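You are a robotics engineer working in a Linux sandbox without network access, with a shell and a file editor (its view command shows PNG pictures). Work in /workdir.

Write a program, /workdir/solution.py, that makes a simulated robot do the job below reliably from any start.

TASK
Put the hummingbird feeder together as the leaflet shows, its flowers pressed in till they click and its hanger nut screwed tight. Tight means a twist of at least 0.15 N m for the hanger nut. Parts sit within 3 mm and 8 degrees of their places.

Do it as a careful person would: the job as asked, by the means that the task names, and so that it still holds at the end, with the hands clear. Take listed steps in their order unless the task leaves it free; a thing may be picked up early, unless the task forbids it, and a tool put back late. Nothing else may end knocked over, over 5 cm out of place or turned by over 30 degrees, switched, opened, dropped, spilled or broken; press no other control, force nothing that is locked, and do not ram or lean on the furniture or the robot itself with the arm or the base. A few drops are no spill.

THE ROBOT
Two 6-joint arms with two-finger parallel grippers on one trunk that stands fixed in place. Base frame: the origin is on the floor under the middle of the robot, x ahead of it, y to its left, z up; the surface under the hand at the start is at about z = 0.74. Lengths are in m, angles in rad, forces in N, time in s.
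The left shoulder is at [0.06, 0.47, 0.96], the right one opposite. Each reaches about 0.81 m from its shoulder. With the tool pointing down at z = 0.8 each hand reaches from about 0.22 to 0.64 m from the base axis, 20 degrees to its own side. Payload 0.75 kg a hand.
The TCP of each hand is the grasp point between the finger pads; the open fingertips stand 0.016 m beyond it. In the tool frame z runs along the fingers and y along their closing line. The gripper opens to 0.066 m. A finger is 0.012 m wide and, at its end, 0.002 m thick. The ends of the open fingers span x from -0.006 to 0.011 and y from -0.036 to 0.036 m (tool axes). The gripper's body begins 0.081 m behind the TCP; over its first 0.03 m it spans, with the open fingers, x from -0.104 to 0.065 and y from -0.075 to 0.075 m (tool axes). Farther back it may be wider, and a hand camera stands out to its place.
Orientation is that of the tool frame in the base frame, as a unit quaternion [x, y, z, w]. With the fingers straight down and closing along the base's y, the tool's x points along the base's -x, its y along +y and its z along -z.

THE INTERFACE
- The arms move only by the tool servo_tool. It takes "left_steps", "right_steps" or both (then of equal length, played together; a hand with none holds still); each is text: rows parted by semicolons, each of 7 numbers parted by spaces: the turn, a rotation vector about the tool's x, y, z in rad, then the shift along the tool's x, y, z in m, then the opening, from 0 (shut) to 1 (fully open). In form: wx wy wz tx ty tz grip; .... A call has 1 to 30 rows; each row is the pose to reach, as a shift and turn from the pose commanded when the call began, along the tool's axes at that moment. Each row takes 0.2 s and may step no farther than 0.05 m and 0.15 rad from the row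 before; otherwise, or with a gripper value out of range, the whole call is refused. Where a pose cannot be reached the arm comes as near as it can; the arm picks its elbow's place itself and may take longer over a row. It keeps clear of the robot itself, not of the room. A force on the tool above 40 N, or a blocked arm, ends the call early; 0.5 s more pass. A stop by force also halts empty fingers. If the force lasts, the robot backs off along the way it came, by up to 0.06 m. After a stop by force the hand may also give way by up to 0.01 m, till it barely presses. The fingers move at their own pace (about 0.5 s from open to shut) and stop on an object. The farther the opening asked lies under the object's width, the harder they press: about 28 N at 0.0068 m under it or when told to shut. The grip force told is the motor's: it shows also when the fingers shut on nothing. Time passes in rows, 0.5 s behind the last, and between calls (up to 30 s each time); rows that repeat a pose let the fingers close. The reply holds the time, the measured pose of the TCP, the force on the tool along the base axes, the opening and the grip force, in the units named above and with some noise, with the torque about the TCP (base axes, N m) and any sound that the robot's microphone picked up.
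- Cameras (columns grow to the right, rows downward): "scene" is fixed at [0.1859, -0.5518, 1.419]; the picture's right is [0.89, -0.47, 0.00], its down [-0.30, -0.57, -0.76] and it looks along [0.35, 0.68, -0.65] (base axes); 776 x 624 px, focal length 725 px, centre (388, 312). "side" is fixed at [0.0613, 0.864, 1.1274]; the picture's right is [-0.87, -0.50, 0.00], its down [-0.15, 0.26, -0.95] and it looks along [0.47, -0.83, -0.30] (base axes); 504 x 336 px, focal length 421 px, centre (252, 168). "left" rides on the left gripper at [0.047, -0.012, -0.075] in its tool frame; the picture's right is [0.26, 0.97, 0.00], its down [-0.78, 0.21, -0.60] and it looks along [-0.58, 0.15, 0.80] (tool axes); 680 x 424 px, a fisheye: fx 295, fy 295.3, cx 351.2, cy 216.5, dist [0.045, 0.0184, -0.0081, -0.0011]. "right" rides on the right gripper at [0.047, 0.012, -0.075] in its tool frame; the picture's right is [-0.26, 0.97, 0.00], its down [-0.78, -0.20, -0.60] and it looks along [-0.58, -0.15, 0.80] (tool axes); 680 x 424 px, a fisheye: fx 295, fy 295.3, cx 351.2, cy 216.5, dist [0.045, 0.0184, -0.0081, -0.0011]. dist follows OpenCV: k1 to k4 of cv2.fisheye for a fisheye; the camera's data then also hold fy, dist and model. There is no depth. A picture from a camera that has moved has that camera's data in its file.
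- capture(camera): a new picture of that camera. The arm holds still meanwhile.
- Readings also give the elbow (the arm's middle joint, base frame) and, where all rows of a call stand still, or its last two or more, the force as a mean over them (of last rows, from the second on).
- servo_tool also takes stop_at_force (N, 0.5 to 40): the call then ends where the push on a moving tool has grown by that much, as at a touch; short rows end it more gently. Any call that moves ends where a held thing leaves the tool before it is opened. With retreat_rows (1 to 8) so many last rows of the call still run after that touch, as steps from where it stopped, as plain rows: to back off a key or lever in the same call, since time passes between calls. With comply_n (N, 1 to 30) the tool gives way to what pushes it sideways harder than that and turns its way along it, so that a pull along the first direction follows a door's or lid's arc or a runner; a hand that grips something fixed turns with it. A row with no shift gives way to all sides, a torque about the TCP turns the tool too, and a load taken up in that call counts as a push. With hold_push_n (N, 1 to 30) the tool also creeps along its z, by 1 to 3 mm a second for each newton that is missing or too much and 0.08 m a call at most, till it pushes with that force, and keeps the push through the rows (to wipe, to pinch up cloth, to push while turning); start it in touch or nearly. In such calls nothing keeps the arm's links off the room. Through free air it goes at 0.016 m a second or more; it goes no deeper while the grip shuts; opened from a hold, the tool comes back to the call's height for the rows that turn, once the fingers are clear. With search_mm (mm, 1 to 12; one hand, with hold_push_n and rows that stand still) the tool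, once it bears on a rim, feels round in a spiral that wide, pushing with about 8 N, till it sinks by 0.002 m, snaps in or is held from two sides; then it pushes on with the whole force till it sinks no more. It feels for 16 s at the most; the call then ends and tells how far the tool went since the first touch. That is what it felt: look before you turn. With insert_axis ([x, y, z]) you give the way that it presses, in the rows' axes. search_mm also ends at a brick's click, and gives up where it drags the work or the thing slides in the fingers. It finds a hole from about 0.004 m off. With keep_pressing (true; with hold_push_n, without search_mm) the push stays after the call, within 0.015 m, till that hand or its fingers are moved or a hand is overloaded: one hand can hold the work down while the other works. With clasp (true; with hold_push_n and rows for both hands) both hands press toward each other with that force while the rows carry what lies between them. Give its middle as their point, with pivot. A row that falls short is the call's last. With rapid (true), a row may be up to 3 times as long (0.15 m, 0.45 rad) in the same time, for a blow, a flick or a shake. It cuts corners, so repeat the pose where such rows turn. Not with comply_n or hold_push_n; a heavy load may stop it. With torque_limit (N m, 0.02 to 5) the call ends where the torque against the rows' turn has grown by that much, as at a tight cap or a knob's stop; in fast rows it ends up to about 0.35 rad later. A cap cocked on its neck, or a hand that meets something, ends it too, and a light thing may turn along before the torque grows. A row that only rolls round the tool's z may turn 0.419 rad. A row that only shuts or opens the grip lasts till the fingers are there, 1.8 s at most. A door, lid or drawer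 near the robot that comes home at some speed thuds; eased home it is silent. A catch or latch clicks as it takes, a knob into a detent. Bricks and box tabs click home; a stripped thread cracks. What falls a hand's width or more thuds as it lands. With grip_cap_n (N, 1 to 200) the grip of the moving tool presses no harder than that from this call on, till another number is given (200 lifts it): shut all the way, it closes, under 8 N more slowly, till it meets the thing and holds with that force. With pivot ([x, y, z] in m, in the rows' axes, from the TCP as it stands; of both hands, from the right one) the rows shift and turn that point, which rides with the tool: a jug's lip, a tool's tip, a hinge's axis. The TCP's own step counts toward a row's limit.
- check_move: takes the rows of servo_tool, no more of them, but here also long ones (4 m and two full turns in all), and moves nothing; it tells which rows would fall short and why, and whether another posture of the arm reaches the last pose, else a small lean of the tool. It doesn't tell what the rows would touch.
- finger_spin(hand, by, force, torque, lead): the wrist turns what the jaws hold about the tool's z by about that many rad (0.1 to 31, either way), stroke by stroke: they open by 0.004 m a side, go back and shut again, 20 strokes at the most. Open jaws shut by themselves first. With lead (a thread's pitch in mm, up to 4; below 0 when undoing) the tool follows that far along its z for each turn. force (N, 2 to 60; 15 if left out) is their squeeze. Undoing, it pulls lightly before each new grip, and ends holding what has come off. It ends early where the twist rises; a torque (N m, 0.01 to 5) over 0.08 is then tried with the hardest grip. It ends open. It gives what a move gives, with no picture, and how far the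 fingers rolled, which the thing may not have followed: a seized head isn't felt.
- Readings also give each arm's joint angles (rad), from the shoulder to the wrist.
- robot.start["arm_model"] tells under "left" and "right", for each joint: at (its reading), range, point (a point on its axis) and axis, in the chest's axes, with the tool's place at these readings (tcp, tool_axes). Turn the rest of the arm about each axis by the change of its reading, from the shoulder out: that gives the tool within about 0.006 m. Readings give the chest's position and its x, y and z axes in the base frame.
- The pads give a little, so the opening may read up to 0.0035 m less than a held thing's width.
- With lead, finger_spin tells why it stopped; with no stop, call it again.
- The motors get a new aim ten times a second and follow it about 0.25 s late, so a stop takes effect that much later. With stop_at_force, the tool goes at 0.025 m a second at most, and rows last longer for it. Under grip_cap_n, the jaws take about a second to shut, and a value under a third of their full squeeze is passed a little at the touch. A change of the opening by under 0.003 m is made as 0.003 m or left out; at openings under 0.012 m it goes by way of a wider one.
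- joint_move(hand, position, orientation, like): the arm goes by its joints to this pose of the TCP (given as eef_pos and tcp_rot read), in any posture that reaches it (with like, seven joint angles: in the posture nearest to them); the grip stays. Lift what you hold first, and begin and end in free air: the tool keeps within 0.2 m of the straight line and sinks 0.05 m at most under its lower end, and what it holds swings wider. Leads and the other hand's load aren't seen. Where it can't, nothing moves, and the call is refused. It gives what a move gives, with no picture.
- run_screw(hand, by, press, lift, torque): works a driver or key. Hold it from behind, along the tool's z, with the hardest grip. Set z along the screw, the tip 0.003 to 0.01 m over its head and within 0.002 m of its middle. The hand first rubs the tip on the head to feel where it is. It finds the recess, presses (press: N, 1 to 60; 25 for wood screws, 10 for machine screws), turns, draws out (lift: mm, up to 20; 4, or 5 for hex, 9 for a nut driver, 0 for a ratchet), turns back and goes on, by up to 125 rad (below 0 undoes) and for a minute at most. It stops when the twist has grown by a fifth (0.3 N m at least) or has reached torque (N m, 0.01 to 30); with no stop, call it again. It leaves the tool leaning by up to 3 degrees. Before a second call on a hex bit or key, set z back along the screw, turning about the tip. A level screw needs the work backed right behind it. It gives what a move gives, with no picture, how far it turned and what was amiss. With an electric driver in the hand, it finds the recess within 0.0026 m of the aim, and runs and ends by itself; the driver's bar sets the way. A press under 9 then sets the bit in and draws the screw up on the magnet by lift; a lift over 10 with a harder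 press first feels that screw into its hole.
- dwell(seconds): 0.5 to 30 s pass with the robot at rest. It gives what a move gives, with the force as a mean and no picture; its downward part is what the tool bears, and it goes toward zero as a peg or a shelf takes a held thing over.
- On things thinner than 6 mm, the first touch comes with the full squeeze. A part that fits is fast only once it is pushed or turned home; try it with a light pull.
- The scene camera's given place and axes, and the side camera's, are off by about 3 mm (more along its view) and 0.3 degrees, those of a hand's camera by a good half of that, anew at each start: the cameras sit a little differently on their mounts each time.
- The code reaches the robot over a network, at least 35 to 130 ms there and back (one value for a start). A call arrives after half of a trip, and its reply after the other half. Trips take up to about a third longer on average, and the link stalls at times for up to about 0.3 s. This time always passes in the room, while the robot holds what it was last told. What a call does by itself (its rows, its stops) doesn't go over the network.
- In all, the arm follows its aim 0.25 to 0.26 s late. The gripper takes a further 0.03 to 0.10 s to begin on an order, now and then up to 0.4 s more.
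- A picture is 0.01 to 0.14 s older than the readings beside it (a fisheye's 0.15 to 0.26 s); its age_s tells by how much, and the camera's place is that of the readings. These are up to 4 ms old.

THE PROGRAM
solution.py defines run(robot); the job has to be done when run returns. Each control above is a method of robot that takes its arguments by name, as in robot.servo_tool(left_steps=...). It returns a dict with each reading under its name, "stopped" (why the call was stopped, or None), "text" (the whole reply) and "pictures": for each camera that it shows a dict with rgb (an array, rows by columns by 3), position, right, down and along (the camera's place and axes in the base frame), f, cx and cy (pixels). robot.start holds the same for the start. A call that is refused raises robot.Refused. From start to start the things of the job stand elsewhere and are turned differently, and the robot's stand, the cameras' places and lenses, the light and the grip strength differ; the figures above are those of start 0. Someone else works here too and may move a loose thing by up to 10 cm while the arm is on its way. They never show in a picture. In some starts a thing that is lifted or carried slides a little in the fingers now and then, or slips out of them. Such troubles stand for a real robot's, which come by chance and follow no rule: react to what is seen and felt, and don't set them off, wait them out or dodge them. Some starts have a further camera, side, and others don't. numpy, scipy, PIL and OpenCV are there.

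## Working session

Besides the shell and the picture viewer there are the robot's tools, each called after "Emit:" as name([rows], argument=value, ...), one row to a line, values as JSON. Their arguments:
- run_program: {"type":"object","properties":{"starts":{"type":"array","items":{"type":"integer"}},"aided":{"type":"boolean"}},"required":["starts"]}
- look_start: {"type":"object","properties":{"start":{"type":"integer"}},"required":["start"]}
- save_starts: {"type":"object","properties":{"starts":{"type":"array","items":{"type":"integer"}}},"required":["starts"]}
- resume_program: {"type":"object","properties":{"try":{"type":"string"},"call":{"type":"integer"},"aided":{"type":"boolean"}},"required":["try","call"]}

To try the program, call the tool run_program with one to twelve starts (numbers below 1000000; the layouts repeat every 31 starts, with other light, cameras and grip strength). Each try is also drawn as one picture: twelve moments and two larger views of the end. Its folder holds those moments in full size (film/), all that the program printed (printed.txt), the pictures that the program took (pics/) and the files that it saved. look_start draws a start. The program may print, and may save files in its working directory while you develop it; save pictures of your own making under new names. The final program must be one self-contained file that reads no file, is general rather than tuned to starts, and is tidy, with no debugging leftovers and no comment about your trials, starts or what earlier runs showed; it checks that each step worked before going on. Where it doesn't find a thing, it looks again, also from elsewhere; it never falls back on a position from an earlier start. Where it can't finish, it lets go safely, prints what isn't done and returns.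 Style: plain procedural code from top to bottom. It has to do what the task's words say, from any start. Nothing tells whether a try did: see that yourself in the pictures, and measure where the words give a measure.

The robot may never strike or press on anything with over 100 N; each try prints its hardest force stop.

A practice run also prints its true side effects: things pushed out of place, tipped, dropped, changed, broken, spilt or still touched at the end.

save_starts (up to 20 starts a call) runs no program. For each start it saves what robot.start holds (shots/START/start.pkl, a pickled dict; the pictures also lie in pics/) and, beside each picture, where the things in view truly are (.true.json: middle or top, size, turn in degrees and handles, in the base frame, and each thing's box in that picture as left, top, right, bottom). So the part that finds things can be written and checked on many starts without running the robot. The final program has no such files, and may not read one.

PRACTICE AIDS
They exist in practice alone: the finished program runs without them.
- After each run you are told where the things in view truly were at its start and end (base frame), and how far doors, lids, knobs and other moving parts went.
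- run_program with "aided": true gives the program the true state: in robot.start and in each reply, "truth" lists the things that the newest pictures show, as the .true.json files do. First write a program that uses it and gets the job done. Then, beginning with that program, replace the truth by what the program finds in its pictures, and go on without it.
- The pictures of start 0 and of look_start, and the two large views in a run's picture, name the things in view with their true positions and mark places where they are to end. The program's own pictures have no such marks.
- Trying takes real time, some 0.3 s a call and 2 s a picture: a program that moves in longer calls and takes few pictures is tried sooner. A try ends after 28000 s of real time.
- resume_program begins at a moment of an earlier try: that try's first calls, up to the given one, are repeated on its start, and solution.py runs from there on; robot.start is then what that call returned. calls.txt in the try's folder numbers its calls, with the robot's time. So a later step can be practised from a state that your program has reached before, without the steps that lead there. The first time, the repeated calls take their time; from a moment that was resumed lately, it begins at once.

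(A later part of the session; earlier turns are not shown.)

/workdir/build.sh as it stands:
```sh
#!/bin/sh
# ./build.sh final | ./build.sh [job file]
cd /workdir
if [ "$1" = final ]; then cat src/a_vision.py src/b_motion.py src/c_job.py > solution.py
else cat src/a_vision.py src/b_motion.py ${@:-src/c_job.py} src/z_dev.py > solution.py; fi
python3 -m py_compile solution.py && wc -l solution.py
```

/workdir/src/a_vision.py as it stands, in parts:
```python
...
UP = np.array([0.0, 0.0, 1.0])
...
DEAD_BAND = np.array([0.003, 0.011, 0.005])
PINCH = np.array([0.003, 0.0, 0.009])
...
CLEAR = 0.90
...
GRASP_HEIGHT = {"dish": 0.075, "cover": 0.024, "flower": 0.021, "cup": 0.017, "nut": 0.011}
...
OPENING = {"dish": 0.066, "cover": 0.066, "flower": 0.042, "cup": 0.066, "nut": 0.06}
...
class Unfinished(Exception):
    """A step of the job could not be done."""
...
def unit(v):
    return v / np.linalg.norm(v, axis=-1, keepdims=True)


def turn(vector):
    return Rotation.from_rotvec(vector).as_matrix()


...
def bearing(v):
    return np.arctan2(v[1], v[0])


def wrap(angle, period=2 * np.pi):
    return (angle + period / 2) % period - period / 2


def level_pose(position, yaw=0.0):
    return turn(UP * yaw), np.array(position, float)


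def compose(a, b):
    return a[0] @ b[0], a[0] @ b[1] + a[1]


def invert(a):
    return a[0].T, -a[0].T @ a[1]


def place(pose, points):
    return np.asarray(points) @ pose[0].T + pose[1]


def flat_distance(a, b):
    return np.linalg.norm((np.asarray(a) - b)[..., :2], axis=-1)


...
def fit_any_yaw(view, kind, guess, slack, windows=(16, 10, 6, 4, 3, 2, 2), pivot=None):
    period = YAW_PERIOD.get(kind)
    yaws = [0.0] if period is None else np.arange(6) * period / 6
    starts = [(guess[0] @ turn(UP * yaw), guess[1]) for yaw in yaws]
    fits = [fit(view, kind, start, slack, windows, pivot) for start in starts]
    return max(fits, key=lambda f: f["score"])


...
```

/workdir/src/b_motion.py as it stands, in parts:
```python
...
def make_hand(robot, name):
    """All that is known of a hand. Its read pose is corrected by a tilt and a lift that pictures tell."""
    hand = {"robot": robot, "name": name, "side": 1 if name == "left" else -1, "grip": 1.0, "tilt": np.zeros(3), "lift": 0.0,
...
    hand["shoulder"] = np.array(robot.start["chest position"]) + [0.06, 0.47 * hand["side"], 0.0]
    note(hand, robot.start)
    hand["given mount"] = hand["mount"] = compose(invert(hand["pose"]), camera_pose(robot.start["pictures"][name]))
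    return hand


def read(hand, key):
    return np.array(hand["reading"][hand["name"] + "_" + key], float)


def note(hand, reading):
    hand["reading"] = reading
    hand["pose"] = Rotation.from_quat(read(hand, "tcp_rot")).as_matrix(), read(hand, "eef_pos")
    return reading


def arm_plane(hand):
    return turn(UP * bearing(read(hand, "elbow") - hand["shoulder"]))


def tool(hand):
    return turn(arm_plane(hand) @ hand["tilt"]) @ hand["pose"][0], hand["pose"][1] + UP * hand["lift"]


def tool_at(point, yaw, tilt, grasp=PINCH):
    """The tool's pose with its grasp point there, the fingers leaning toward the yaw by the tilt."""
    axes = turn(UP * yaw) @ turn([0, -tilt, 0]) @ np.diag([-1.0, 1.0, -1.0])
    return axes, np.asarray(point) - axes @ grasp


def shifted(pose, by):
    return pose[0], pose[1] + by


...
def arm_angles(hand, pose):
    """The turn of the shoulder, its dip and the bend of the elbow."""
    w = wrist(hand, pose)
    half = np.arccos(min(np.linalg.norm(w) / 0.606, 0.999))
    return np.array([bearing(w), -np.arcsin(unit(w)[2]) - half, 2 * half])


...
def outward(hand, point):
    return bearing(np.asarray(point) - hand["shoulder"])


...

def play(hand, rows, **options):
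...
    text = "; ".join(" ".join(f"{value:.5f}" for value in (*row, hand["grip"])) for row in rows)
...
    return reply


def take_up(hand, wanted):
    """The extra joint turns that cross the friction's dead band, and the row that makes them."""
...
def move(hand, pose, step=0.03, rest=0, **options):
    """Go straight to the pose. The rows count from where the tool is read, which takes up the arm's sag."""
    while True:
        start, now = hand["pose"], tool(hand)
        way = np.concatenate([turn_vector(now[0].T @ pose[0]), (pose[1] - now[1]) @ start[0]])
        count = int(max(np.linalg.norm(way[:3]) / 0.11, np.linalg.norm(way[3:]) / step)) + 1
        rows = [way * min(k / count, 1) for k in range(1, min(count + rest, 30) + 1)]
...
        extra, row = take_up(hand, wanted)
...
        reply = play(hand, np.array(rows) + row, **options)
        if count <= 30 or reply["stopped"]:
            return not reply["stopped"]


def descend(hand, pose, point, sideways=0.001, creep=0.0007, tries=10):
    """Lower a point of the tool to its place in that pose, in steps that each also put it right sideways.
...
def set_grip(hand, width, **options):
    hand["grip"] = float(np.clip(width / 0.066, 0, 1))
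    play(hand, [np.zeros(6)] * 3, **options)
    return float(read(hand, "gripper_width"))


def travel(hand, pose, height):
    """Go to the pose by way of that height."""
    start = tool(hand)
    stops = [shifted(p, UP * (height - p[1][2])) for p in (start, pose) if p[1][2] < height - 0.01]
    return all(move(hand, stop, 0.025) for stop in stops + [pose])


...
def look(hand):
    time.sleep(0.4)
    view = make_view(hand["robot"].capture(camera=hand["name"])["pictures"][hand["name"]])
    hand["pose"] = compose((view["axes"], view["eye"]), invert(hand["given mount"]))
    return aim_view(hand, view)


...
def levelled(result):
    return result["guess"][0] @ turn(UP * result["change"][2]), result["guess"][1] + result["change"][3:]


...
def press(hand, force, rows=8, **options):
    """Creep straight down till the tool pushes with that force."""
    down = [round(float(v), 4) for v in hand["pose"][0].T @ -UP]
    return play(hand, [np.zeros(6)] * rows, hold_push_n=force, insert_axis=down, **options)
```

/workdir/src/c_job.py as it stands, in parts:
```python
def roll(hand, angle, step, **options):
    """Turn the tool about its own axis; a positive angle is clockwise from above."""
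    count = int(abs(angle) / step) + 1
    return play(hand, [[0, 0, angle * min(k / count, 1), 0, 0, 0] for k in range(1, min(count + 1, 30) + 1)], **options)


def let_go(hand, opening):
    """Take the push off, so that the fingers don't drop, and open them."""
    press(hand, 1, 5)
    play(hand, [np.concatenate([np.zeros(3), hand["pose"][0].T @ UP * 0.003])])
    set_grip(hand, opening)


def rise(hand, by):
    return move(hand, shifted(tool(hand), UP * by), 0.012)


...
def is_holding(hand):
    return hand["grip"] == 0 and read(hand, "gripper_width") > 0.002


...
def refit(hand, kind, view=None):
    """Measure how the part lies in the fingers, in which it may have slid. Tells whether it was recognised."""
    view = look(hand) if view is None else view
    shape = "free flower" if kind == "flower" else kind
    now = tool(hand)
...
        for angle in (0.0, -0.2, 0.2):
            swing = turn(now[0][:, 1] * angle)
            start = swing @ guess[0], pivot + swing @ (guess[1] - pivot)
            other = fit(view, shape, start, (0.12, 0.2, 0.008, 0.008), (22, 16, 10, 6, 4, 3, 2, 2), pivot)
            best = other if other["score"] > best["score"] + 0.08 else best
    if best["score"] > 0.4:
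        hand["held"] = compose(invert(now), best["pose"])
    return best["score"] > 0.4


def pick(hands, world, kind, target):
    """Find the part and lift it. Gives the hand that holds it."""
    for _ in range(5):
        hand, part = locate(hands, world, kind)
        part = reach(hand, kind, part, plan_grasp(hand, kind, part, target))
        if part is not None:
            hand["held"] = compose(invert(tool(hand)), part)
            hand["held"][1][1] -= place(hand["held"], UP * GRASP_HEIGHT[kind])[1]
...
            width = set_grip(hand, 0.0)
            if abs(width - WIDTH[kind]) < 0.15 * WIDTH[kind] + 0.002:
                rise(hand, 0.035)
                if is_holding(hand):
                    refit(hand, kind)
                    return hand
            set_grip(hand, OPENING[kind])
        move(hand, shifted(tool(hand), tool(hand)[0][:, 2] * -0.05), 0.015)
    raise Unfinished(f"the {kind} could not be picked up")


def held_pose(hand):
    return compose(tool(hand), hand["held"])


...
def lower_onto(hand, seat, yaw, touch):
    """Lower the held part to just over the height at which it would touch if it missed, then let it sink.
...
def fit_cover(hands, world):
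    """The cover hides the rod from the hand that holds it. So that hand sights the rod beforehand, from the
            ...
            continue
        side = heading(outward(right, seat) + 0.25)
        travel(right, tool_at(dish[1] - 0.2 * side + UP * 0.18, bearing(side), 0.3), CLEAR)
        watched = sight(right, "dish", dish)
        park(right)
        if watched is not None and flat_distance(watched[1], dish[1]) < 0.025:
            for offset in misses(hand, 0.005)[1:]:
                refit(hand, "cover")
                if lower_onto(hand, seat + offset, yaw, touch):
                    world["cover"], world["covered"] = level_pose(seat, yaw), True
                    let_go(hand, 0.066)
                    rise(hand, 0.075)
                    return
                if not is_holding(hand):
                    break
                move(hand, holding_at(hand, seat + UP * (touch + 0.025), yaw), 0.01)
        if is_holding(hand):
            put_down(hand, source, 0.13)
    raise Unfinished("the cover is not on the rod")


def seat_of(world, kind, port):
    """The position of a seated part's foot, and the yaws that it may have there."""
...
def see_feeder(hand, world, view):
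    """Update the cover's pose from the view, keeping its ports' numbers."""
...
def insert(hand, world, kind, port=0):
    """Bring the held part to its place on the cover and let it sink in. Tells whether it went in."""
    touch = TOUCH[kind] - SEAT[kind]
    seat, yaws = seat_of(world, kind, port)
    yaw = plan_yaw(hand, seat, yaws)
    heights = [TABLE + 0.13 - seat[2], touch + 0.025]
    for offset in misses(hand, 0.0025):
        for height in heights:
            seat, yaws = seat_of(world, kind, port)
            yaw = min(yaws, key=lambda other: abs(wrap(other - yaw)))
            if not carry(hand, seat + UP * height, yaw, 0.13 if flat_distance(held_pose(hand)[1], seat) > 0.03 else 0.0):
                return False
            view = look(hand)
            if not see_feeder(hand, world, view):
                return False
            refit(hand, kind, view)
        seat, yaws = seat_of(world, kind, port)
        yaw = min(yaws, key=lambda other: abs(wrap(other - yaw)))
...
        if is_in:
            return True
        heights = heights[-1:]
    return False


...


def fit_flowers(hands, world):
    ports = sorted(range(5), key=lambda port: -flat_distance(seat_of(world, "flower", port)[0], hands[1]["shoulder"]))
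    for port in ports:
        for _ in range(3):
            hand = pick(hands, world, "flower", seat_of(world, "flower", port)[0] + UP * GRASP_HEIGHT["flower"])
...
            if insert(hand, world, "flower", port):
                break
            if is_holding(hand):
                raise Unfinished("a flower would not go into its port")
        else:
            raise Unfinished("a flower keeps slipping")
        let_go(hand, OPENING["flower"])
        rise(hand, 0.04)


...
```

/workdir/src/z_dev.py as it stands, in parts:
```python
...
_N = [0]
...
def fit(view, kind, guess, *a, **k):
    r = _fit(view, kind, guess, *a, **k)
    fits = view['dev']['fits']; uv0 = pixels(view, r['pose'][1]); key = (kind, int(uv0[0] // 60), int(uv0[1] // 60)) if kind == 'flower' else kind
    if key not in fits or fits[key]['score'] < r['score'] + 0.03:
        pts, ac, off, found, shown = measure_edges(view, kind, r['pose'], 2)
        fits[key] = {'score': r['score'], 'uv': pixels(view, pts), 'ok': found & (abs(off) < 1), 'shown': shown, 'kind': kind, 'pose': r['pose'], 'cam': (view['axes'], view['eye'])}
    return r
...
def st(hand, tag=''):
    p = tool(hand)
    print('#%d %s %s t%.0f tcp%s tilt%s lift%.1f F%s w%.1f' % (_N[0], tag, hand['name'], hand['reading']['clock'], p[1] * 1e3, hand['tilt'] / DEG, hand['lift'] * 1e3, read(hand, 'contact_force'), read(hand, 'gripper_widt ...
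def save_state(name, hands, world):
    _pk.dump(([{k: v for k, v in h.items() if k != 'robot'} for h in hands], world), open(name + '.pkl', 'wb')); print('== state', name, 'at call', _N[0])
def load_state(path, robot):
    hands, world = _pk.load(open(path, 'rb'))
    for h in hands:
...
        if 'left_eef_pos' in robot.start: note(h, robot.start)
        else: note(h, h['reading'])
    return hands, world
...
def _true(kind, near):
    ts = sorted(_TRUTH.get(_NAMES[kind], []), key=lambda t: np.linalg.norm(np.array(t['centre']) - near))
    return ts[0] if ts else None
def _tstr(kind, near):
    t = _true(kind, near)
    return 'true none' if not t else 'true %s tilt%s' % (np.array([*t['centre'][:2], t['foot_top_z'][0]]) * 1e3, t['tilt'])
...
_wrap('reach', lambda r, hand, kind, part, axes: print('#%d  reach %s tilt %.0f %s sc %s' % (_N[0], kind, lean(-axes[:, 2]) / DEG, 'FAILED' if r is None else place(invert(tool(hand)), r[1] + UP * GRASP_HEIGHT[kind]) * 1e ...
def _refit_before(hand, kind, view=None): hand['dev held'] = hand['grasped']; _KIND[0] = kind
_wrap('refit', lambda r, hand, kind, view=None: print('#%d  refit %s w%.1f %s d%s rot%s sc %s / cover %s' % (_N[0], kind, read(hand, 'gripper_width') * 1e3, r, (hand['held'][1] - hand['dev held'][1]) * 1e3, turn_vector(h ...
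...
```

```bash
cd /workdir
python3 - <<'EOF'
import re
p='/workdir/src/b_motion.py'; s=open(p).read()
s=s.replace('''            "slack": np.zeros(3)}''','''            "slack": np.zeros(3), "clicked": False}''')
s=s.replace('''def play(hand, rows, **options):
    text = "; ".join(" ".join(f"{value:.5f}" for value in (*row, hand["grip"])) for row in rows)
    return note(hand, hand["robot"].servo_tool(**{hand["name"] + "_steps": text}, **options))
''','''def play(hand, rows, **options):
    """Run the rows. A joint that has moved is left at that edge of its friction's dead band."""
    before = arm_angles(hand, hand["pose"])
    text = "; ".join(" ".join(f"{value:.5f}" for value in (*row, hand["grip"])) for row in rows)
    reply = note(hand, hand["robot"].servo_tool(**{hand["name"] + "_steps": text}, **options))
    moved = arm_angles(hand, hand["pose"]) - before
    hand["slack"] = np.where(abs(moved) > 0.003, DEAD_BAND * np.sign(moved), hand["slack"])
    hand["clicked"] |= "snap" in reply["text"] or "click" in reply["text"]
    return reply
''')
s=s.replace('''        angles = arm_angles(hand, start)
        wanted = arm_angles(hand, compose(start, (turn(rows[-1][:3]), rows[-1][3:]))) - angles
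        extra, row = take_up(hand, wanted)
        reply = play(hand, np.array(rows) + row, **options)
        slack = hand["slack"] + wanted + extra - (arm_angles(hand, hand["pose"]) - angles)
        hand["slack"] = np.clip(slack, -DEAD_BAND, DEAD_BAND)
''','''        wanted = arm_angles(hand, compose(start, (turn(rows[-1][:3]), rows[-1][3:]))) - arm_angles(hand, start)
        extra, row = take_up(hand, wanted)
        hand["slack"] = np.clip(hand["slack"] + wanted + extra, -DEAD_BAND, DEAD_BAND)
        reply = play(hand, np.array(rows) + row, **options)
''')
open(p,'w').write(s)

p='/workdir/src/c_job.py'; s=open(p).read()
s=s.replace('''    guess, pivot = compose(now, hand["held"]), place(now, PINCH)
    best = fit(view, shape, guess, (0.03, 0.1, 0.003, 0.002), (10, 6, 4, 3, 2, 2), pivot)
    if best["score"] < 0.6:''','''    guess, pivot = compose(now, hand["grasped"]), place(now, PINCH)
    slack = (0.03, 0.1, 0.003, 0.002) if kind == "cover" else (0.004, 0.1, 0.002, 0.0002)
    best = fit(view, shape, guess, slack, (10, 6, 4, 3, 2, 2), pivot)
    if best["score"] < 0.55:''')
s=s.replace('''            hand["held"][1][1] -= place(hand["held"], UP * GRASP_HEIGHT[kind])[1]
''','''            hand["held"][1][1] -= place(hand["held"], UP * GRASP_HEIGHT[kind])[1]
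            hand["grasped"] = hand["held"]
''')
s=s.replace('''        if lower_onto(hand, seat + offset, yaw, touch):
            return True
        heights = heights[-1:]
    return False
''','''        is_in = lower_onto(hand, seat + offset, yaw, touch)
        if kind == "flower" and is_holding(hand):
            is_in = press_home(hand, is_in)
        if is_in:
            return True
        heights = heights[-1:]
    return False


def press_home(hand, is_in):
    """Press a flower till it clicks, feeling for the hole if it stands on the port's collar."""
    for force, feel in ((17, not is_in), (20, is_in), (26, False)):
        if not hand["clicked"] and is_holding(hand):
            press(hand, force, 5, search_mm=5) if feel else press(hand, force, 8)
    return hand["clicked"]
''')
s=s.replace('''            if insert(hand, world, "flower", port):''','''            hand["clicked"] = False
            if insert(hand, world, "flower", port):''')
s=s.replace('''        clicked = any(has_clicked(press(hand, force, 10)) for force in (17, 22, 28))
        let_go(hand, OPENING["flower"])
        rise(hand, 0.04)
        if not clicked:
            raise Unfinished("a flower did not click")


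def has_clicked(reply):
    return "snap" in reply["text"] or "click" in reply["text"]
''','''        let_go(hand, OPENING["flower"])
        rise(hand, 0.04)
''')
open(p,'w').write(s)
p='/workdir/src/z_dev.py'; s=open(p).read()
s=s.replace("h['robot'] = robot; h.setdefault('slack', np.zeros(3))","h['robot'] = robot; h.setdefault('slack', np.zeros(3)); h.setdefault('clicked', False)")
s=s.replace("def _refit_before(hand, kind, view=None): hand['dev held'] = hand['held']","def _refit_before(hand, kind, view=None): hand['dev held'] = hand['grasped']")
open(p,'w').write(s)
EOF
./build.sh
```

```text
1162 solution.py
```

Emit:
run_program(starts=[0], aided=true)

```text
start 0: the program ran to its end; ended at 642 s after 437 calls; force stops 0; side effects: hb moat is still touched; picture: runs/022_start0/film.png
truly, at the start (base frame, m): feeder dish middle [0.535, 0.095, 0.789], turned -121.0 degrees; feeder cover middle [0.42, 0.371, 0.755], turned -109.0 degrees; ant moat cup middle [0.571, -0.108, 0.754], turned -122.0 degrees; flower port middle [0.483, -0.061, 0.761], turned -92.0 degrees; flower port middle [0.481, -0.108, 0.761], turned -92.0 degrees; flower port middle [0.479, -0.155, 0.761], turned -92.0 degrees; flower port middle [0.477, -0.202, 0.761], turned -92.0 degrees; flower port middle [0.475, -0.249, 0.761], turned -92.0 degrees; hanger nut middle [0.583, -0.219, 0.766], turned -119.0 degrees; flower holder middle [0.479, -0.155, 0.749], turned -92.0 degrees
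truly, at the end (base frame, m): feeder dish middle [0.281, -0.423, 0.962], turned -135.0 degrees; feeder cover middle [0.281, -0.423, 0.956], turned 169.0 degrees; ant moat cup middle [0.28, -0.423, 0.986], turned 87.0 degrees; flower port middle [0.335, -0.417, 0.957], turned -120.0 degrees; flower port middle [0.291, -0.37, 0.957], turned -116.0 degrees; flower port middle [0.304, -0.472, 0.957], turned -118.0 degrees; flower port middle [0.234, -0.397, 0.958], turned -124.0 degrees; flower port middle [0.242, -0.46, 0.958], turned -122.0 degrees; hanger nut middle [0.281, -0.423, 1.027], turned 18.0 degrees; flower holder middle [0.476, -0.162, 0.749], turned -92.0 degrees
ach cup tilt 20 [2.4 0.1 8. ] sc 0.94
#270  refit cup w46.4 True d[-0.4 -0.3 -0. ] rot[ 0.2 -0.2 -0.1] sc 0.87 / cover 
#273  refit cup w46.4 True d[-0.4 -0.2  0. ] rot[ 0.1 -0.1 -0. ] sc 0.67 / cover 0.50
#275  refit cup w46.4 True d[-0.4 -0.3  0. ] rot[ 0.1 -0.1 -0.1] sc 0.68 / cover 0.51
#275  hover est [-1.  -1.  65.3] tilt 0.5 true [-1.8 -0.8 64. ] tilt 1 ERR cup [ 0.8 -0.1  1.3]
#282  lowered cup True end [ 3.  -1.4  1.2]
== state fit_on_rodcup at call 286
#289 locate nut right [ 582.7 -218.6  741. ] sc 0.90 true [ 583. -219.  740.] tilt0
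#300  reach nut tilt 10 [ 1.7 -0.2  8.4] sc 0.73
#303  refit nut w24.6 True d[-0.  -0.9  0.2] rot[ 1.1 -0.   4.9] sc 0.75 / cover 
#306  refit nut w24.6 True d[ 0.4 -0.6 -0.1] rot[0.8 0.  5.1] sc 0.68 / cover 0.64
#308  refit nut w24.6 True d[ 0.3 -0.6 -0. ] rot[0.8 0.1 4.9] sc 0.66 / cover 0.60
#308  hover est [-0.  -1.8 22.5] tilt 0.5 true [ 0.5 -0.9 22. ] tilt 1 ERR nut [-0.5 -0.9  0.5]
#313  lowered nut True end [ 3.5 -0.1 -0. ]
== state fit_on_rodnut at call 317
#330  roll 1.56 j7 1.55 z855.7 Fz -0.3 Tz 0.12 w26.1 sc 0.56 true [305.  -3. 832.] tilt0 yaw [150.0, 125.0]
#339  roll 3.14 j7 1.53 z852.2 Fz 4.1 Tz 0.12 w24.6 sc 0.55 true [314.  -2. 831.] tilt0 yaw [-28.0, 63.0]
#348  roll 3.14 j7 1.53 z852.4 Fz 2.5 Tz 0.09 w26.1 sc 0.58 true [315.  -2. 831.] tilt0 yaw [152.0, 21.0]
#357  roll 3.14 j7 1.52 z849.9 Fz 5.0 Tz 0.12 w25.0 sc 0.53 true [322.  -1. 830.] tilt0 yaw [-27.0, -27.0]
#366  roll 3.14 j7 1.51 z851.9 Fz 3.8 Tz 0.11 w25.0 sc 0.55 true [327.  -1. 830.] tilt0 yaw [159.0, -73.0]
#375  roll 3.14 j7 1.50 z851.0 Fz 3.5 Tz 0.12 w24.6 sc 0.56 true [332.   1. 830.] tilt0 yaw [-17.0, -109.0]
#384  roll 3.14 j7 1.50 z851.1 Fz 5.8 Tz 0.17 w24.6 sc 0.57 true [334.   0. 829.] tilt0 yaw [170.0, -135.0]
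#393  roll 3.14 j7 1.50 z850.3 Fz 4.8 Tz 0.12 w24.6 sc 0.52 true [339.   1. 829.] tilt0 yaw [-9.0, -150.0]
#402  roll 3.14 j7 1.49 z849.3 Fz 5.2 Tz 0.15 w24.2 sc 0.59 true [344.   1. 828.] tilt0 yaw [172.0, -163.0]
#411  roll 3.14 j7 1.48 z846.6 Fz 5.1 Tz 0.15 w24.2 sc 0.56 true [346.   2. 828.] tilt0 yaw [-7.0, 167.0]
#421  roll 3.14 j7 1.48 z830.7 Fz 23.0 Tz 0.19 w21.1 sc 0.60 true [355.  14. 827.] tilt0 yaw [173.0, 161.0]
   [431 servo_tool] stopped in row 28 (right hand): the torque grew by the amount asked; the commanded pose is now the measured one
#431  roll 3.14 j7 1.23 z826.5 Fz -2.6 Tz -0.10 w20.3 sc 0.16 true [361.  21. 827.] tilt0 yaw [8.0, 159.0]
== state screw_nut at call 435
The feeder is put together.
```

```bash
cd /workdir && cat runs/022_start0/printed.txt | cut -c1-200 | head -72; python3 tools/dump.py 022 408 437 right nut cover | cut -c1-220
```

```text
#8 locate holder right [ 475.4 -157.5  738.5] sc 0.69 true [ 479. -155.  740.] tilt0
== state survey at call 8
#14 locate dish left [536.9 101.8 740. ] sc 0.96 true [535.  95. 740.] tilt0
#18  reach dish tilt 15 FAILED sc 0.02
#23 locate dish left [603.8  69.2 740. ] sc 0.97 true [600.  61. 740.] tilt0
#32  reach dish tilt 32 [-1.1 -0.3  6.5] sc 0.86
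#35  refit dish w4.7 True d[ 0.1  0.3 -0. ] rot[-0.1  0.   0.1] sc 0.54 / cover 
#51 locate dish right [294.7 -23.6 740. ] sc 0.77 true [294. -20. 740.] tilt0
#59 locate cover left [421.8 371.9 740. ] sc 0.91 true [420. 371. 740.] tilt0
#67  reach cover tilt 0 [2.7 0.2 9.2] sc 0.78
#70  refit cover w28.9 True d[-0.2  0.2  0.1] rot[ 0.  -0.3  0.3] sc 0.78 / cover 0.78
#76  refit cover w28.9 True d[-0.2  0.1  0.2] rot[-0.1 -0.3  0.4] sc 0.70 / cover 0.70
#76  hover est [ -0.2   3.1 103.1] tilt 2.6 true [-0.4  3.6 98. ] tilt 2 ERR cover [ 0.2 -0.5  5.1]
#85  lowered cover True end [ 5.1 -0.5  0.6]
== state fit_cover at call 89
#93 locate flower right [480.7 -58.3 751.6] sc 0.88 true [483. -61. 749.] tilt0
#101  reach flower tilt 12 [ 2.6 -1.   9.9] sc 0.71 0.14
#104  refit flower w23.0 True d[ 0.2 -0.4 -0.1] rot[-0.3  0.1 -1.5] sc 0.62 / cover 
#107  refit flower w23.0 True d[ 0.1 -0.2  0. ] rot[-0.3  0.1 -1. ] sc 0.66 / cover 0.74
#109  refit flower w23.0 True d[ 0.3 -0.3 -0.2] rot[-0.2  0.1 -1. ] sc 0.64 / cover 0.73
#109  hover est [ 2.8  0.4 34.8] tilt 0.4 true [ 3.   0.9 33. ] tilt 1 ERR flower [-0.2 -0.4  1.8]
#118  lowered flower True end [2.6 0.7 1.5]
   [119 servo_tool] heard: snap
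#126 locate flower right [ 482.3 -110.8  750.2] sc 0.05 0.87 0.29 true [ 481. -109.  749.] tilt0
#134  reach flower tilt 7 [3.9 0.9 7.1] sc 0.71
#137  refit flower w21.8 True d[ 1.2  0.6 -1.8] rot[ -4.5   6.  -10.2] sc 0.62 / cover 
#140  refit flower w21.8 True d[ 1.   1.3 -1.2] rot[ -6.6   5.8 -10.4] sc 0.66 / cover 0.75
#142  refit flower w21.8 True d[ 1.6  0.6 -2.5] rot[-3.3  6.1 -8.7] sc 0.68 / cover 0.70
#142  hover est [-2.  -1.4 20.9] tilt 4.2 true [-1.5 -3.9 17. ] tilt 5 ERR flower [-0.5  2.4  3.9]
#149  lowered flower False end [ 2.  -0.5  9.2]
   [150 servo_tool] the right tool went since the first touch: [0.0015, 0.0031, -0.008] | heard: snap | stopped in row 5 (right hand): it sank and bears again, or is held from two sides; the commanded
#157 locate flower right [ 480.9 -158.7  748.6] sc 0.31 0.91 true [ 478. -158.  749.] tilt0
#166  reach flower tilt 8 [4.  0.9 8.7] sc 0.77
#169  refit flower w22.6 True d[0.  0.1 0.1] rot[-0.   0.   0.4] sc 0.68 / cover 
#172  refit flower w22.6 True d[0.  0.1 0.1] rot[0.1 0.  1. ] sc 0.65 / cover 0.72
#174  refit flower w22.6 True d[0.1 0.1 0. ] rot[0.  0.1 0.9] sc 0.66 / cover 0.60
#174  hover est [ 5.6 -1.6 33.9] tilt 0.6 true [ 6.  -2.1 31. ] tilt 3 ERR flower [-0.3  0.5  2.9]
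#179  lowered flower True end [1.5 1.8 2.5]
   [180 servo_tool] heard: snap
#187 locate flower right [ 475.1 -209.   749.8] sc 0.25 0.88 true [ 475. -205.  749.] tilt0
#197  reach flower tilt 8 [1.9 0.1 8.1] sc 0.72
#200  refit flower w22.2 True d[-0.6 -1.  -0. ] rot[-0.4  0.1 -3.3] sc 0.66 / cover 
#203  refit flower w22.2 True d[-0.6 -1.  -0.1] rot[-0.5  0.  -3.9] sc 0.65 / cover 0.74
#205  refit flower w22.2 True d[ 1.3 -0.9 -3. ] rot[-0.7  1.9 -3.9] sc 0.77 / cover 0.58
#205  hover est [ 3.4  2.3 28. ] tilt 2.0 true [ 4.5 -1.2 23. ] tilt 5 ERR flower [-1.2  3.5  5. ]
#211  lowered flower False end [ 0.8 -0.2 11.1]
   [212 servo_tool] the right tool went since the first touch: [0.0027, 0.0018, -0.0085] | stopped in row 5 (right hand): it sank and bears again, or is held from two sides; the commanded pose is now 
   [214 servo_tool] heard: snap
#221 locate flower right [ 474.7 -256.5  748.4] sc 0.04 0.87 true [ 472. -255.  749.] tilt0
#231  reach flower tilt 8 [0.5 1.2 6.1] sc 0.77
#234  refit flower w21.5 True d[-0.7  0.  -0. ] rot[0.2 0.  2.1] sc 0.69 / cover 
#237  refit flower w21.5 True d[-0.7 -0.2 -0.1] rot[0.2 0.  1.7] sc 0.58 / cover 0.64
#239  refit flower w21.5 True d[ 0.5  0.8 -2. ] rot[-2.2  1.   0.4] sc 0.65 / cover 0.58
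#239  hover est [-2.1  1.3 24.5] tilt 2.0 true [-0.4 -0.6 22. ] tilt 0 ERR flower [-1.7  1.8  2.5]
#249  lowered flower True end [2.  0.5 2.8]
   [250 servo_tool] heard: snap
== state fit_flowers at call 254
#257 locate cup right [ 573.4 -109.   737.3] sc 0.93 true [ 571. -108.  740.] tilt0
#267  reach cup tilt 20 [2.4 0.1 8. ] sc 0.94
#270  refit cup w46.4 True d[-0.4 -0.3 -0. ] rot[ 0.2 -0.2 -0.1] sc 0.87 / cover 
#273  refit cup w46.4 True d[-0.4 -0.2  0. ] rot[ 0.1 -0.1 -0. ] sc 0.67 / cover 0.50
#275  refit cup w46.4 True d[-0.4 -0.3  0. ] rot[ 0.1 -0.1 -0.1] sc 0.68 / cover 0.51
#275  hover est [-1.  -1.  65.3] tilt 0.5 true [-1.8 -0.8 64. ] tilt 1 ERR cup [ 0.8 -0.1  1.3]
#282  lowered cup True end [ 3.  -1.4  1.2]
== state fit_on_rodcup at call 286
#289 locate nut right [ 582.7 -218.6  741. ] sc 0.90 true [ 583. -219.  740.] tilt0
#300  reach nut tilt 10 [ 1.7 -0.2  8.4] sc 0.73
#303  refit nut w24.6 True d[-0.  -0.9  0.2] rot[ 1.1 -0.   4.9] sc 0.75 / cover 
#306  refit nut w24.6 True d[ 0.4 -0.6 -0.1] rot[0.8 0.  5.1] sc 0.68 / cover 0.64
#308  refit nut w24.6 True d[ 0.3 -0.6 -0. ] rot[0.8 0.1 4.9] sc 0.66 / cover 0.60
#308  hover est [-0.  -1.8 22.5] tilt 0.5 true [ 0.5 -0.9 22. ] tilt 1 ERR nut [-0.5 -0.9  0.5]
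#313  lowered nut True end [ 3.5 -0.1 -0. ]
408 servo t568.5 [345.2  -8.6 836.4] F [ -8.4 -11.8  -0.1] w42.1 rows 2 [5.6 0.1 9.3] {} 
409 servo t569.9 [345.1  -6.4 840.8] F [ 3.6  3.9 -3.3] w42.1 rows 4 [ -4.8  -2.7 -19.4] {} 
410 servo t571.2 [345.3  -5.2 841.9] F [ 8.1 12.2 -0.1] w24.6 rows 3 [0. 0. 0.] {} 
411 servo t573.8 [345.5  -0.7 840.8] F [3.8 6.2 5.1] w24.2 rows 10 [0. 0. 0.] {'hold_push_n': 2, 'torque_limit': 0.25} 
412 servo t575.4 [345.5  -0.7 840.8] F [1.1 1.2 4.5] w24.2 rows 5 [0. 0. 0.] {'hold_push_n': 1} 
413 servo t576.1 [345.4  -0.7 840.8] F [5.1 8.1 3.5] w24.2 rows 1 [ 0.1 -0.  -3. ] {} 
414 servo t578.3 [345.1  -1.  840.9] F [-3.2 -3.2 -0.7] w42.1 rows 3 [0. 0. 0.] {} 
415 servo t580.9 [345.5  -2.5 839.7] F [0.5 2.4 1.7] w42.1 rows 10 [0. 0. 0.] {} 
416 pic nut [346.   2. 854.] yaw -7.0 tilt 0 | cover [345.   2. 782.] yaw 167.0 tilt 0 | fit nut [347.7  -3.8 832.5] ax [ 0.2 -0.4] yaw 172.3 | 
417 servo t582.6 [346.7  -2.6 838.8] F [ -8.7 -11.6  -0.5] w42.1 rows 3 [ 5.3 -1.4  2.1] {} 
418 servo t583.8 [349.3  -4.6 843. ] F [ 7.5 13.1 -2.4] w42.1 rows 3 [  1.1   1.3 -16.6] {} 
419 servo t585.2 [349.4  -4.8 843.1] F [ 8.8 14.1 -0.1] w24.2 rows 3 [0. 0. 0.] {} 
420 servo t586.9 [353.2   1.1 842.1] F [ 1.1  2.2 18.8] w24.6 rows 6 [0. 0. 0.] {'hold_push_n': 22} 
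421 servo t597.9 [354.4  11.4 824.9] F [-1.  -0.4 23. ] w21.1 rows 30 [0. 0. 0.] {'hold_push_n': 22, 'torque_limit': 0.25} 
422 servo t599.5 [351.2   5.4 825.4] F [-3.1 -3.8  6.3] w21.1 rows 5 [0. 0. 0.] {'hold_push_n': 1} 
423 servo t600.2 [350.9   3.9 825.1] F [-4.1 -5.6  4.5] w21.1 rows 1 [ 0.1  0.1 -3. ] {} 
424 servo t606.6 [351.2   3.5 826.3] F [-2.9 -4.6  0.7] w25.4 rows 3 [0. 0. 0.] {} 
425 servo t609.2 [349.2   3.  827. ] F [0.7 3.3 8.1] w26.1 rows 10 [0. 0. 0.] {} 
426 pic nut [349.   7. 854.] yaw 175.0 tilt 0 | cover [350.   6. 782.] yaw 162.0 tilt 0 | 
427 servo t611.1 [358.3  12.8 826.4] F [ -9.1 -13.3  13.8] w26.1 rows 4 [  2.1 -12.5   8.2] {} 
428 servo t612.1 [358.1  12.4 826.6] F [ 6.7 11.9  7.9] w26.1 rows 2 [ -1.    1.7 -11.2] {} 
429 servo t613.4 [358.2  12.3 825.7] F [ 5.8 11.3  7.5] w21.1 rows 3 [0. 0. 0.] {} 
430 servo t615.2 [360.3  15.  821.7] F [-0.7  1.7 20. ] w20.7 rows 6 [0. 0. 0.] {'hold_push_n': 22} 
431 servo t626.5 [363.8  16.7 820.7] F [ -7.9 -11.3  -2.6] w20.3 rows 30 [0. 0. 0.] {'hold_push_n': 22, 'torque_limit': 0.25} stopped in row 28 (right hand): the torque grew by the amount asked; the commanded pose is now
432 servo t628.0 [364.1  17.2 820.5] F [ -5.8 -10.2   1.8] w20.3 rows 5 [0. 0. 0.] {'hold_push_n': 1} 
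433 servo t628.8 [364.1  17.2 820.5] F [-4.2 -5.8  1.2] w20.3 rows 1 [ 0.   0.1 -3. ] {} 
434 servo t634.8 [364.5  17.8 820.7] F [2.9 6.1 3.1] w20.7 rows 3 [0. 0. 0.] {} 
435 servo t636.6 [365.   18.6 883.2] F [ 0.6  1.7 -8.3] w24.2 rows 6 [ -1.5   8.1 -85.4] {} 
436 servo t637.3 [364.8  18.5 893.5] F [ 1.3  1.4 -8.4] w24.2 rows 1 [  0.1   0.2 -11. ] {} 
437 servo t641.7 [ 282.1 -421.8 1001.2] F [ 6.1  1.3 -0.9] w24.6 rows 19 [ -12.  -446.4 -116.3] {} 
```

View /workdir/runs/022_start0/film.png

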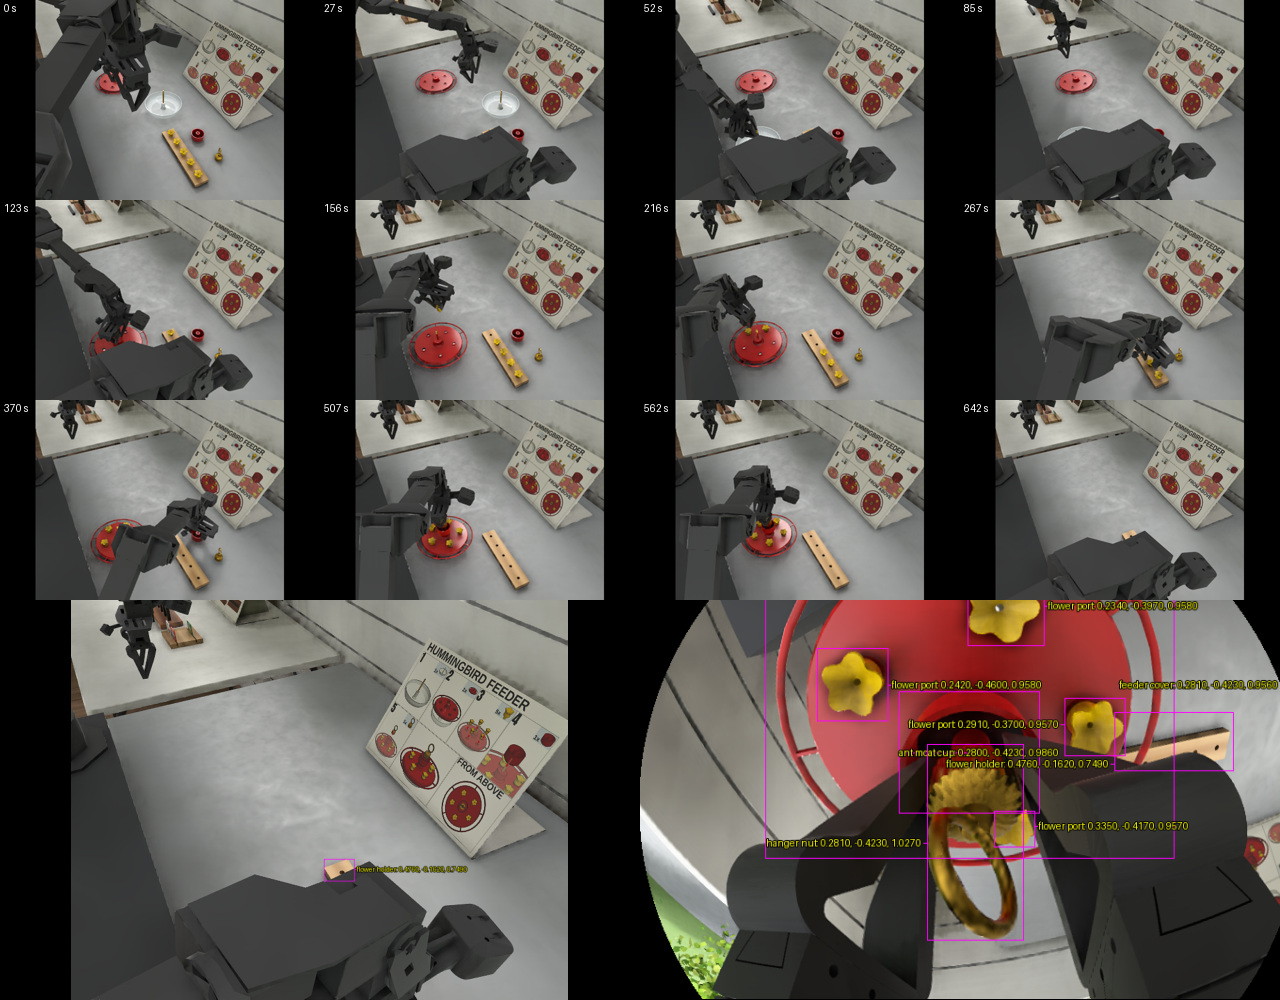

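```bash
cd /workdir
cat > exp/e16.py <<'EOF'


def crossing(eyes, points):
    across = [np.eye(3) - np.outer(d, d) for d in unit(np.array(points) - eyes)]
    return np.linalg.solve(sum(across), sum(a @ eye for a, eye in zip(across, eyes)))


def bearing_axis(hand, inward=0.45):
    return [round(float(v), 4) for v in hand["pose"][0].T @ unit(-UP - inward * arm_plane(hand)[:, 0])]


def see_nut(hand, nut):
    view = look(hand)
    result = fit(view, "nut", nut, (0.001, 0.3, 0.004, 0.002), (14, 10, 6, 4, 3, 2, 2))
    return levelled(result), view["eye"], result["score"]


def yaws():
    return [(_true(k, 0) or {}).get('yaw') for k in ('nut', 'cover', 'dish', 'cup')]


def run(robot):
    hands, world = load_state('/workdir/runs/022_start0/fit_on_rodnut.pkl', robot)
    hand = hands[1]
    grasp = UP * 0.022
    facing = outward(hand, world["cover"][1])
    nut = level_pose(seat_of(world, "nut", 0)[0])
    hand["grip"] = 0.045 / 0.066
    travel(hand, tool_at(nut[1] + UP * 0.06, facing, 0.0, grasp), CLEAR + 0.03)
    view = look(hand)
    see_feeder(hand, world, view); st(hand, 'hover')
    nut = levelled(fit_any_yaw(view, "nut", level_pose(seat_of(world, "nut", 0)[0]), (0.001, 0.3, 0.003, 0.003)))
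    yaw = facing + wrap(bearing(nut[0][:, 0]) - facing - 0.5, np.pi) + 0.5
    move(hand, tool_at(nut[1] + UP * 0.055, yaw, 0.0, grasp))
    descend(hand, tool_at(nut[1] + UP * 0.008, yaw, 0.0, grasp), grasp, 0.0015)
    roll(hand, wrap(bearing(-tool(hand)[0][:, 0]) - facing) + np.pi / 2, 0.35)
    for stroke in range(9):
        a, ea, sa = see_nut(hand, nut)
        roll(hand, wrap(bearing(-tool(hand)[0][:, 0]) - facing) - np.pi / 2, 0.35)
        b, eb, sb = see_nut(hand, a)
        c = crossing([ea, eb], [a[1] + UP * 0.018, b[1] + UP * 0.018]) - UP * 0.018
        print('#%d a-c%s b-c%s c%s sc %.2f %.2f' % (_N[0], (a[1] - c) * 1e3, (b[1] - c) * 1e3, c * 1e3, sa, sb), _tstr('nut', c), yaws())
        nut = b[0], c
        yaw = facing + np.pi / 2
        if stroke == 0:
            yaw = facing + wrap(bearing(nut[0][:, 0]) - facing - 0.3, np.pi) + 0.3
        goal = tool_at(nut[1], yaw, 0.0, grasp)
        e0 = place(tool(hand), grasp) - c
        if e0[2] < -0.002 or flat_distance(e0, 0.0) > 0.002:
            move(hand, shifted(goal, UP * 0.012), 0.01)
        descend(hand, goal, grasp, 0.001)
        e1 = place(tool(hand), grasp) - c
        set_grip(hand, 0.0)
        e2 = place(tool(hand), grasp) - c
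        hand["held"] = compose(invert(tool(hand)), nut)
        hand["held"][1][1] = 0.0
        push = (4, 4, 4, 8, 8, 8, 12, 12, 12)[stroke]
        play(hand, [np.zeros(6)] * 5, hold_push_n=push, insert_axis=bearing_axis(hand))
        e3 = place(tool(hand), grasp) - c; f3 = read(hand, 'contact_force')
        roll(hand, wrap(yaw - facing) + np.pi / 2, 0.35, hold_push_n=push, torque_limit=0.1)
        e4 = place(tool(hand), grasp) - c
        nut = held_pose(hand)
        nut[1][2] = c[2] - 0.0005
        let_go(hand, 0.042)
        e5 = place(tool(hand), grasp) - c
        print('   push', push, 'before', e0 * 1e3, 'placed', e1 * 1e3, 'shut', e2 * 1e3, 'pushed', e3 * 1e3, f3, 'rolled', e4 * 1e3, 'open', e5 * 1e3)
    save_state('s', hands, world)
EOF
./build.sh src/c_job.py exp/e16.py
```

```text
1229 solution.py
```

Emit:
resume_program(try="022_start0", call=317, aided=true)

```text
start 0: the program ran to its end; ended at 622 s after 137 calls; force stops 0; side effects: none; picture: runs/023_start0/film.png
truly, at the start (base frame, m): feeder dish middle [0.535, 0.095, 0.789], turned -121.0 degrees; feeder cover middle [0.42, 0.371, 0.755], turned -109.0 degrees; ant moat cup middle [0.571, -0.108, 0.754], turned -122.0 degrees; flower port middle [0.483, -0.061, 0.761], turned -92.0 degrees; flower port middle [0.481, -0.108, 0.761], turned -92.0 degrees; flower port middle [0.479, -0.155, 0.761], turned -92.0 degrees; flower port middle [0.477, -0.202, 0.761], turned -92.0 degrees; flower port middle [0.475, -0.249, 0.761], turned -92.0 degrees; hanger nut middle [0.583, -0.219, 0.766], turned -119.0 degrees; flower holder middle [0.479, -0.155, 0.749], turned -92.0 degrees
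truly, at the end (base frame, m): feeder dish middle [0.291, -0.029, 0.789], turned -102.0 degrees; feeder cover middle [0.291, -0.029, 0.782], turned -158.0 degrees; ant moat cup middle [0.291, -0.029, 0.811], turned -113.0 degrees; flower port middle [0.332, 0.006, 0.784], turned -87.0 degrees; flower port middle [0.27, 0.021, 0.784], turned -83.0 degrees; flower port middle [0.336, -0.058, 0.784], turned -85.0 degrees; flower port middle [0.237, -0.033, 0.784], turned -91.0 degrees; flower port middle [0.278, -0.082, 0.784], turned -89.0 degrees; hanger nut middle [0.291, -0.029, 0.854], turned 153.0 degrees; flower holder middle [0.476, -0.162, 0.749], turned -92.0 degrees
#57 a-c[-0.5  1.1  1.7] b-c[ 0.8 -1.5  2.5] c[303.  -11.4 830.5] sc 0.57 0.52 true [302.  -7. 830.] tilt0 [151.0, -157.0, -101.0, -112.0]
#66  roll 3.14 j7 1.55 z850.8 Fz 13.3 Tz 0.15 w26.1 sc 0.52 true [302.  -8. 830.] tilt0 yaw [-29.0, -157.0]
   push 8 before [-1.3 -1.2 -2.5] placed [-0.8 -0.2 -0.4] shut [-0.7 -0.2 -0.5] pushed [-0.5  0.  -0.8] [ 3.   5.5 10.8] rolled [ 0.2  0.  -1.7] open [-1.4 -2.4 -1.8]
#72 a-c[-0.7  1.4  2.4] b-c[ 1.  -1.7  2.9] c[301.6 -15.  830.2] sc 0.63 0.60 true [300. -10. 830.] tilt0 [-29.0, -157.0, -102.0, -112.0]
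#80  roll 3.14 j7 1.54 z850.4 Fz 8.0 Tz 0.17 w26.1 sc 0.60 true [299. -12. 829.] tilt0 yaw [152.0, -157.0]
   push 8 before [-0.2 -2.6 -1.6] placed [-0.2 -0.9 -0.5] shut [-0.4 -1.4 -0.6] pushed [ 0.  -1.2 -0.8] [ 2.6  5.9 10.2] rolled [-2.  -0.2 -1.9] open [-2.8 -4.  -1.9]
#86 a-c[-0.4  1.2  1.9] b-c[ 0.8 -1.8  2.7] c[299.8 -18.2 829.6] sc 0.58 0.61 true [299. -14. 829.] tilt0 [151.0, -157.0, -102.0, -112.0]
#94  roll 3.14 j7 1.55 z848.9 Fz 12.5 Tz 0.17 w26.5 sc 0.61 true [299. -15. 829.] tilt0 yaw [-28.0, -158.0]
   push 8 before [-0.3 -4.5 -2.3] placed [-0.1  0.4 -0.6] shut [-0.3 -0.6 -0.4] pushed [ 0.1 -0.2 -1.2] [5.  8.6 8. ] rolled [ 0.3  0.3 -2.7] open [-2.4 -4.7 -2.7]
#100 a-c[-0.6  1.1  2. ] b-c[ 1.1 -2.   3.2] c[299.2 -21.1 829.2] sc 0.50 0.52 true [297. -17. 829.] tilt0 [-28.0, -158.0, -102.0, -112.0]
#105  roll 3.14 j7 1.55 z848.8 Fz 14.8 Tz 0.16 w26.5 sc 0.52 true [298. -17. 828.] tilt0 yaw [152.0, -158.0]
   push 12 before [-1.1 -2.8 -2.5] placed [-0.4  0.8  0.1] shut [-0.6  0.5  0.2] pushed [-0.1  1.  -0.7] [ 4.2  7.  11.2] rolled [ 0.1  1.1 -2.4] open [-3.6 -4.6 -2.9]
#111 a-c[-0.2  0.8  1.1] b-c[ 0.7 -1.4  2.3] c[296.3 -25.6 829. ] sc 0.48 0.47 true [295. -22. 828.] tilt0 [152.0, -158.0, -102.0, -112.0]
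#120  roll 3.14 j7 1.55 z847.0 Fz 15.0 Tz 0.10 w26.1 sc 0.47 true [295. -22. 828.] tilt0 yaw [-28.0, -158.0]
   push 12 before [-1.9 -3.2 -3.1] placed [ 0.  -0.8 -2.2] shut [-0.1 -0.8 -2.3] pushed [ 0.5 -0.6 -2.7] [ 2.9  5.2 13.6] rolled [-0.9  0.3 -4.1] open [-4.2 -5.2 -5.3]
#126 a-c[-1.   1.7  2.8] b-c[ 0.7 -1.6  2.5] c[293.8 -31.5 828.4] sc 0.44 0.46 true [292. -27. 828.] tilt0 [-28.0, -158.0, -102.0, -112.0]
#134  roll 3.14 j7 1.55 z849.8 Fz 12.9 Tz 0.15 w26.1 sc 0.46 true [293. -25. 827.] tilt0 yaw [153.0, -158.0]
   push 12 before [-2.3 -1.6 -4.8] placed [-0.  -0.1  0.9] shut [0.6 1.  1.6] pushed [1.6 2.7 1.1] [ 3.4  2.6 13.7] rolled [ 0.4  3.6 -0.6] open [-2.7 -0.8 -0.6]
== state s at call 137
```

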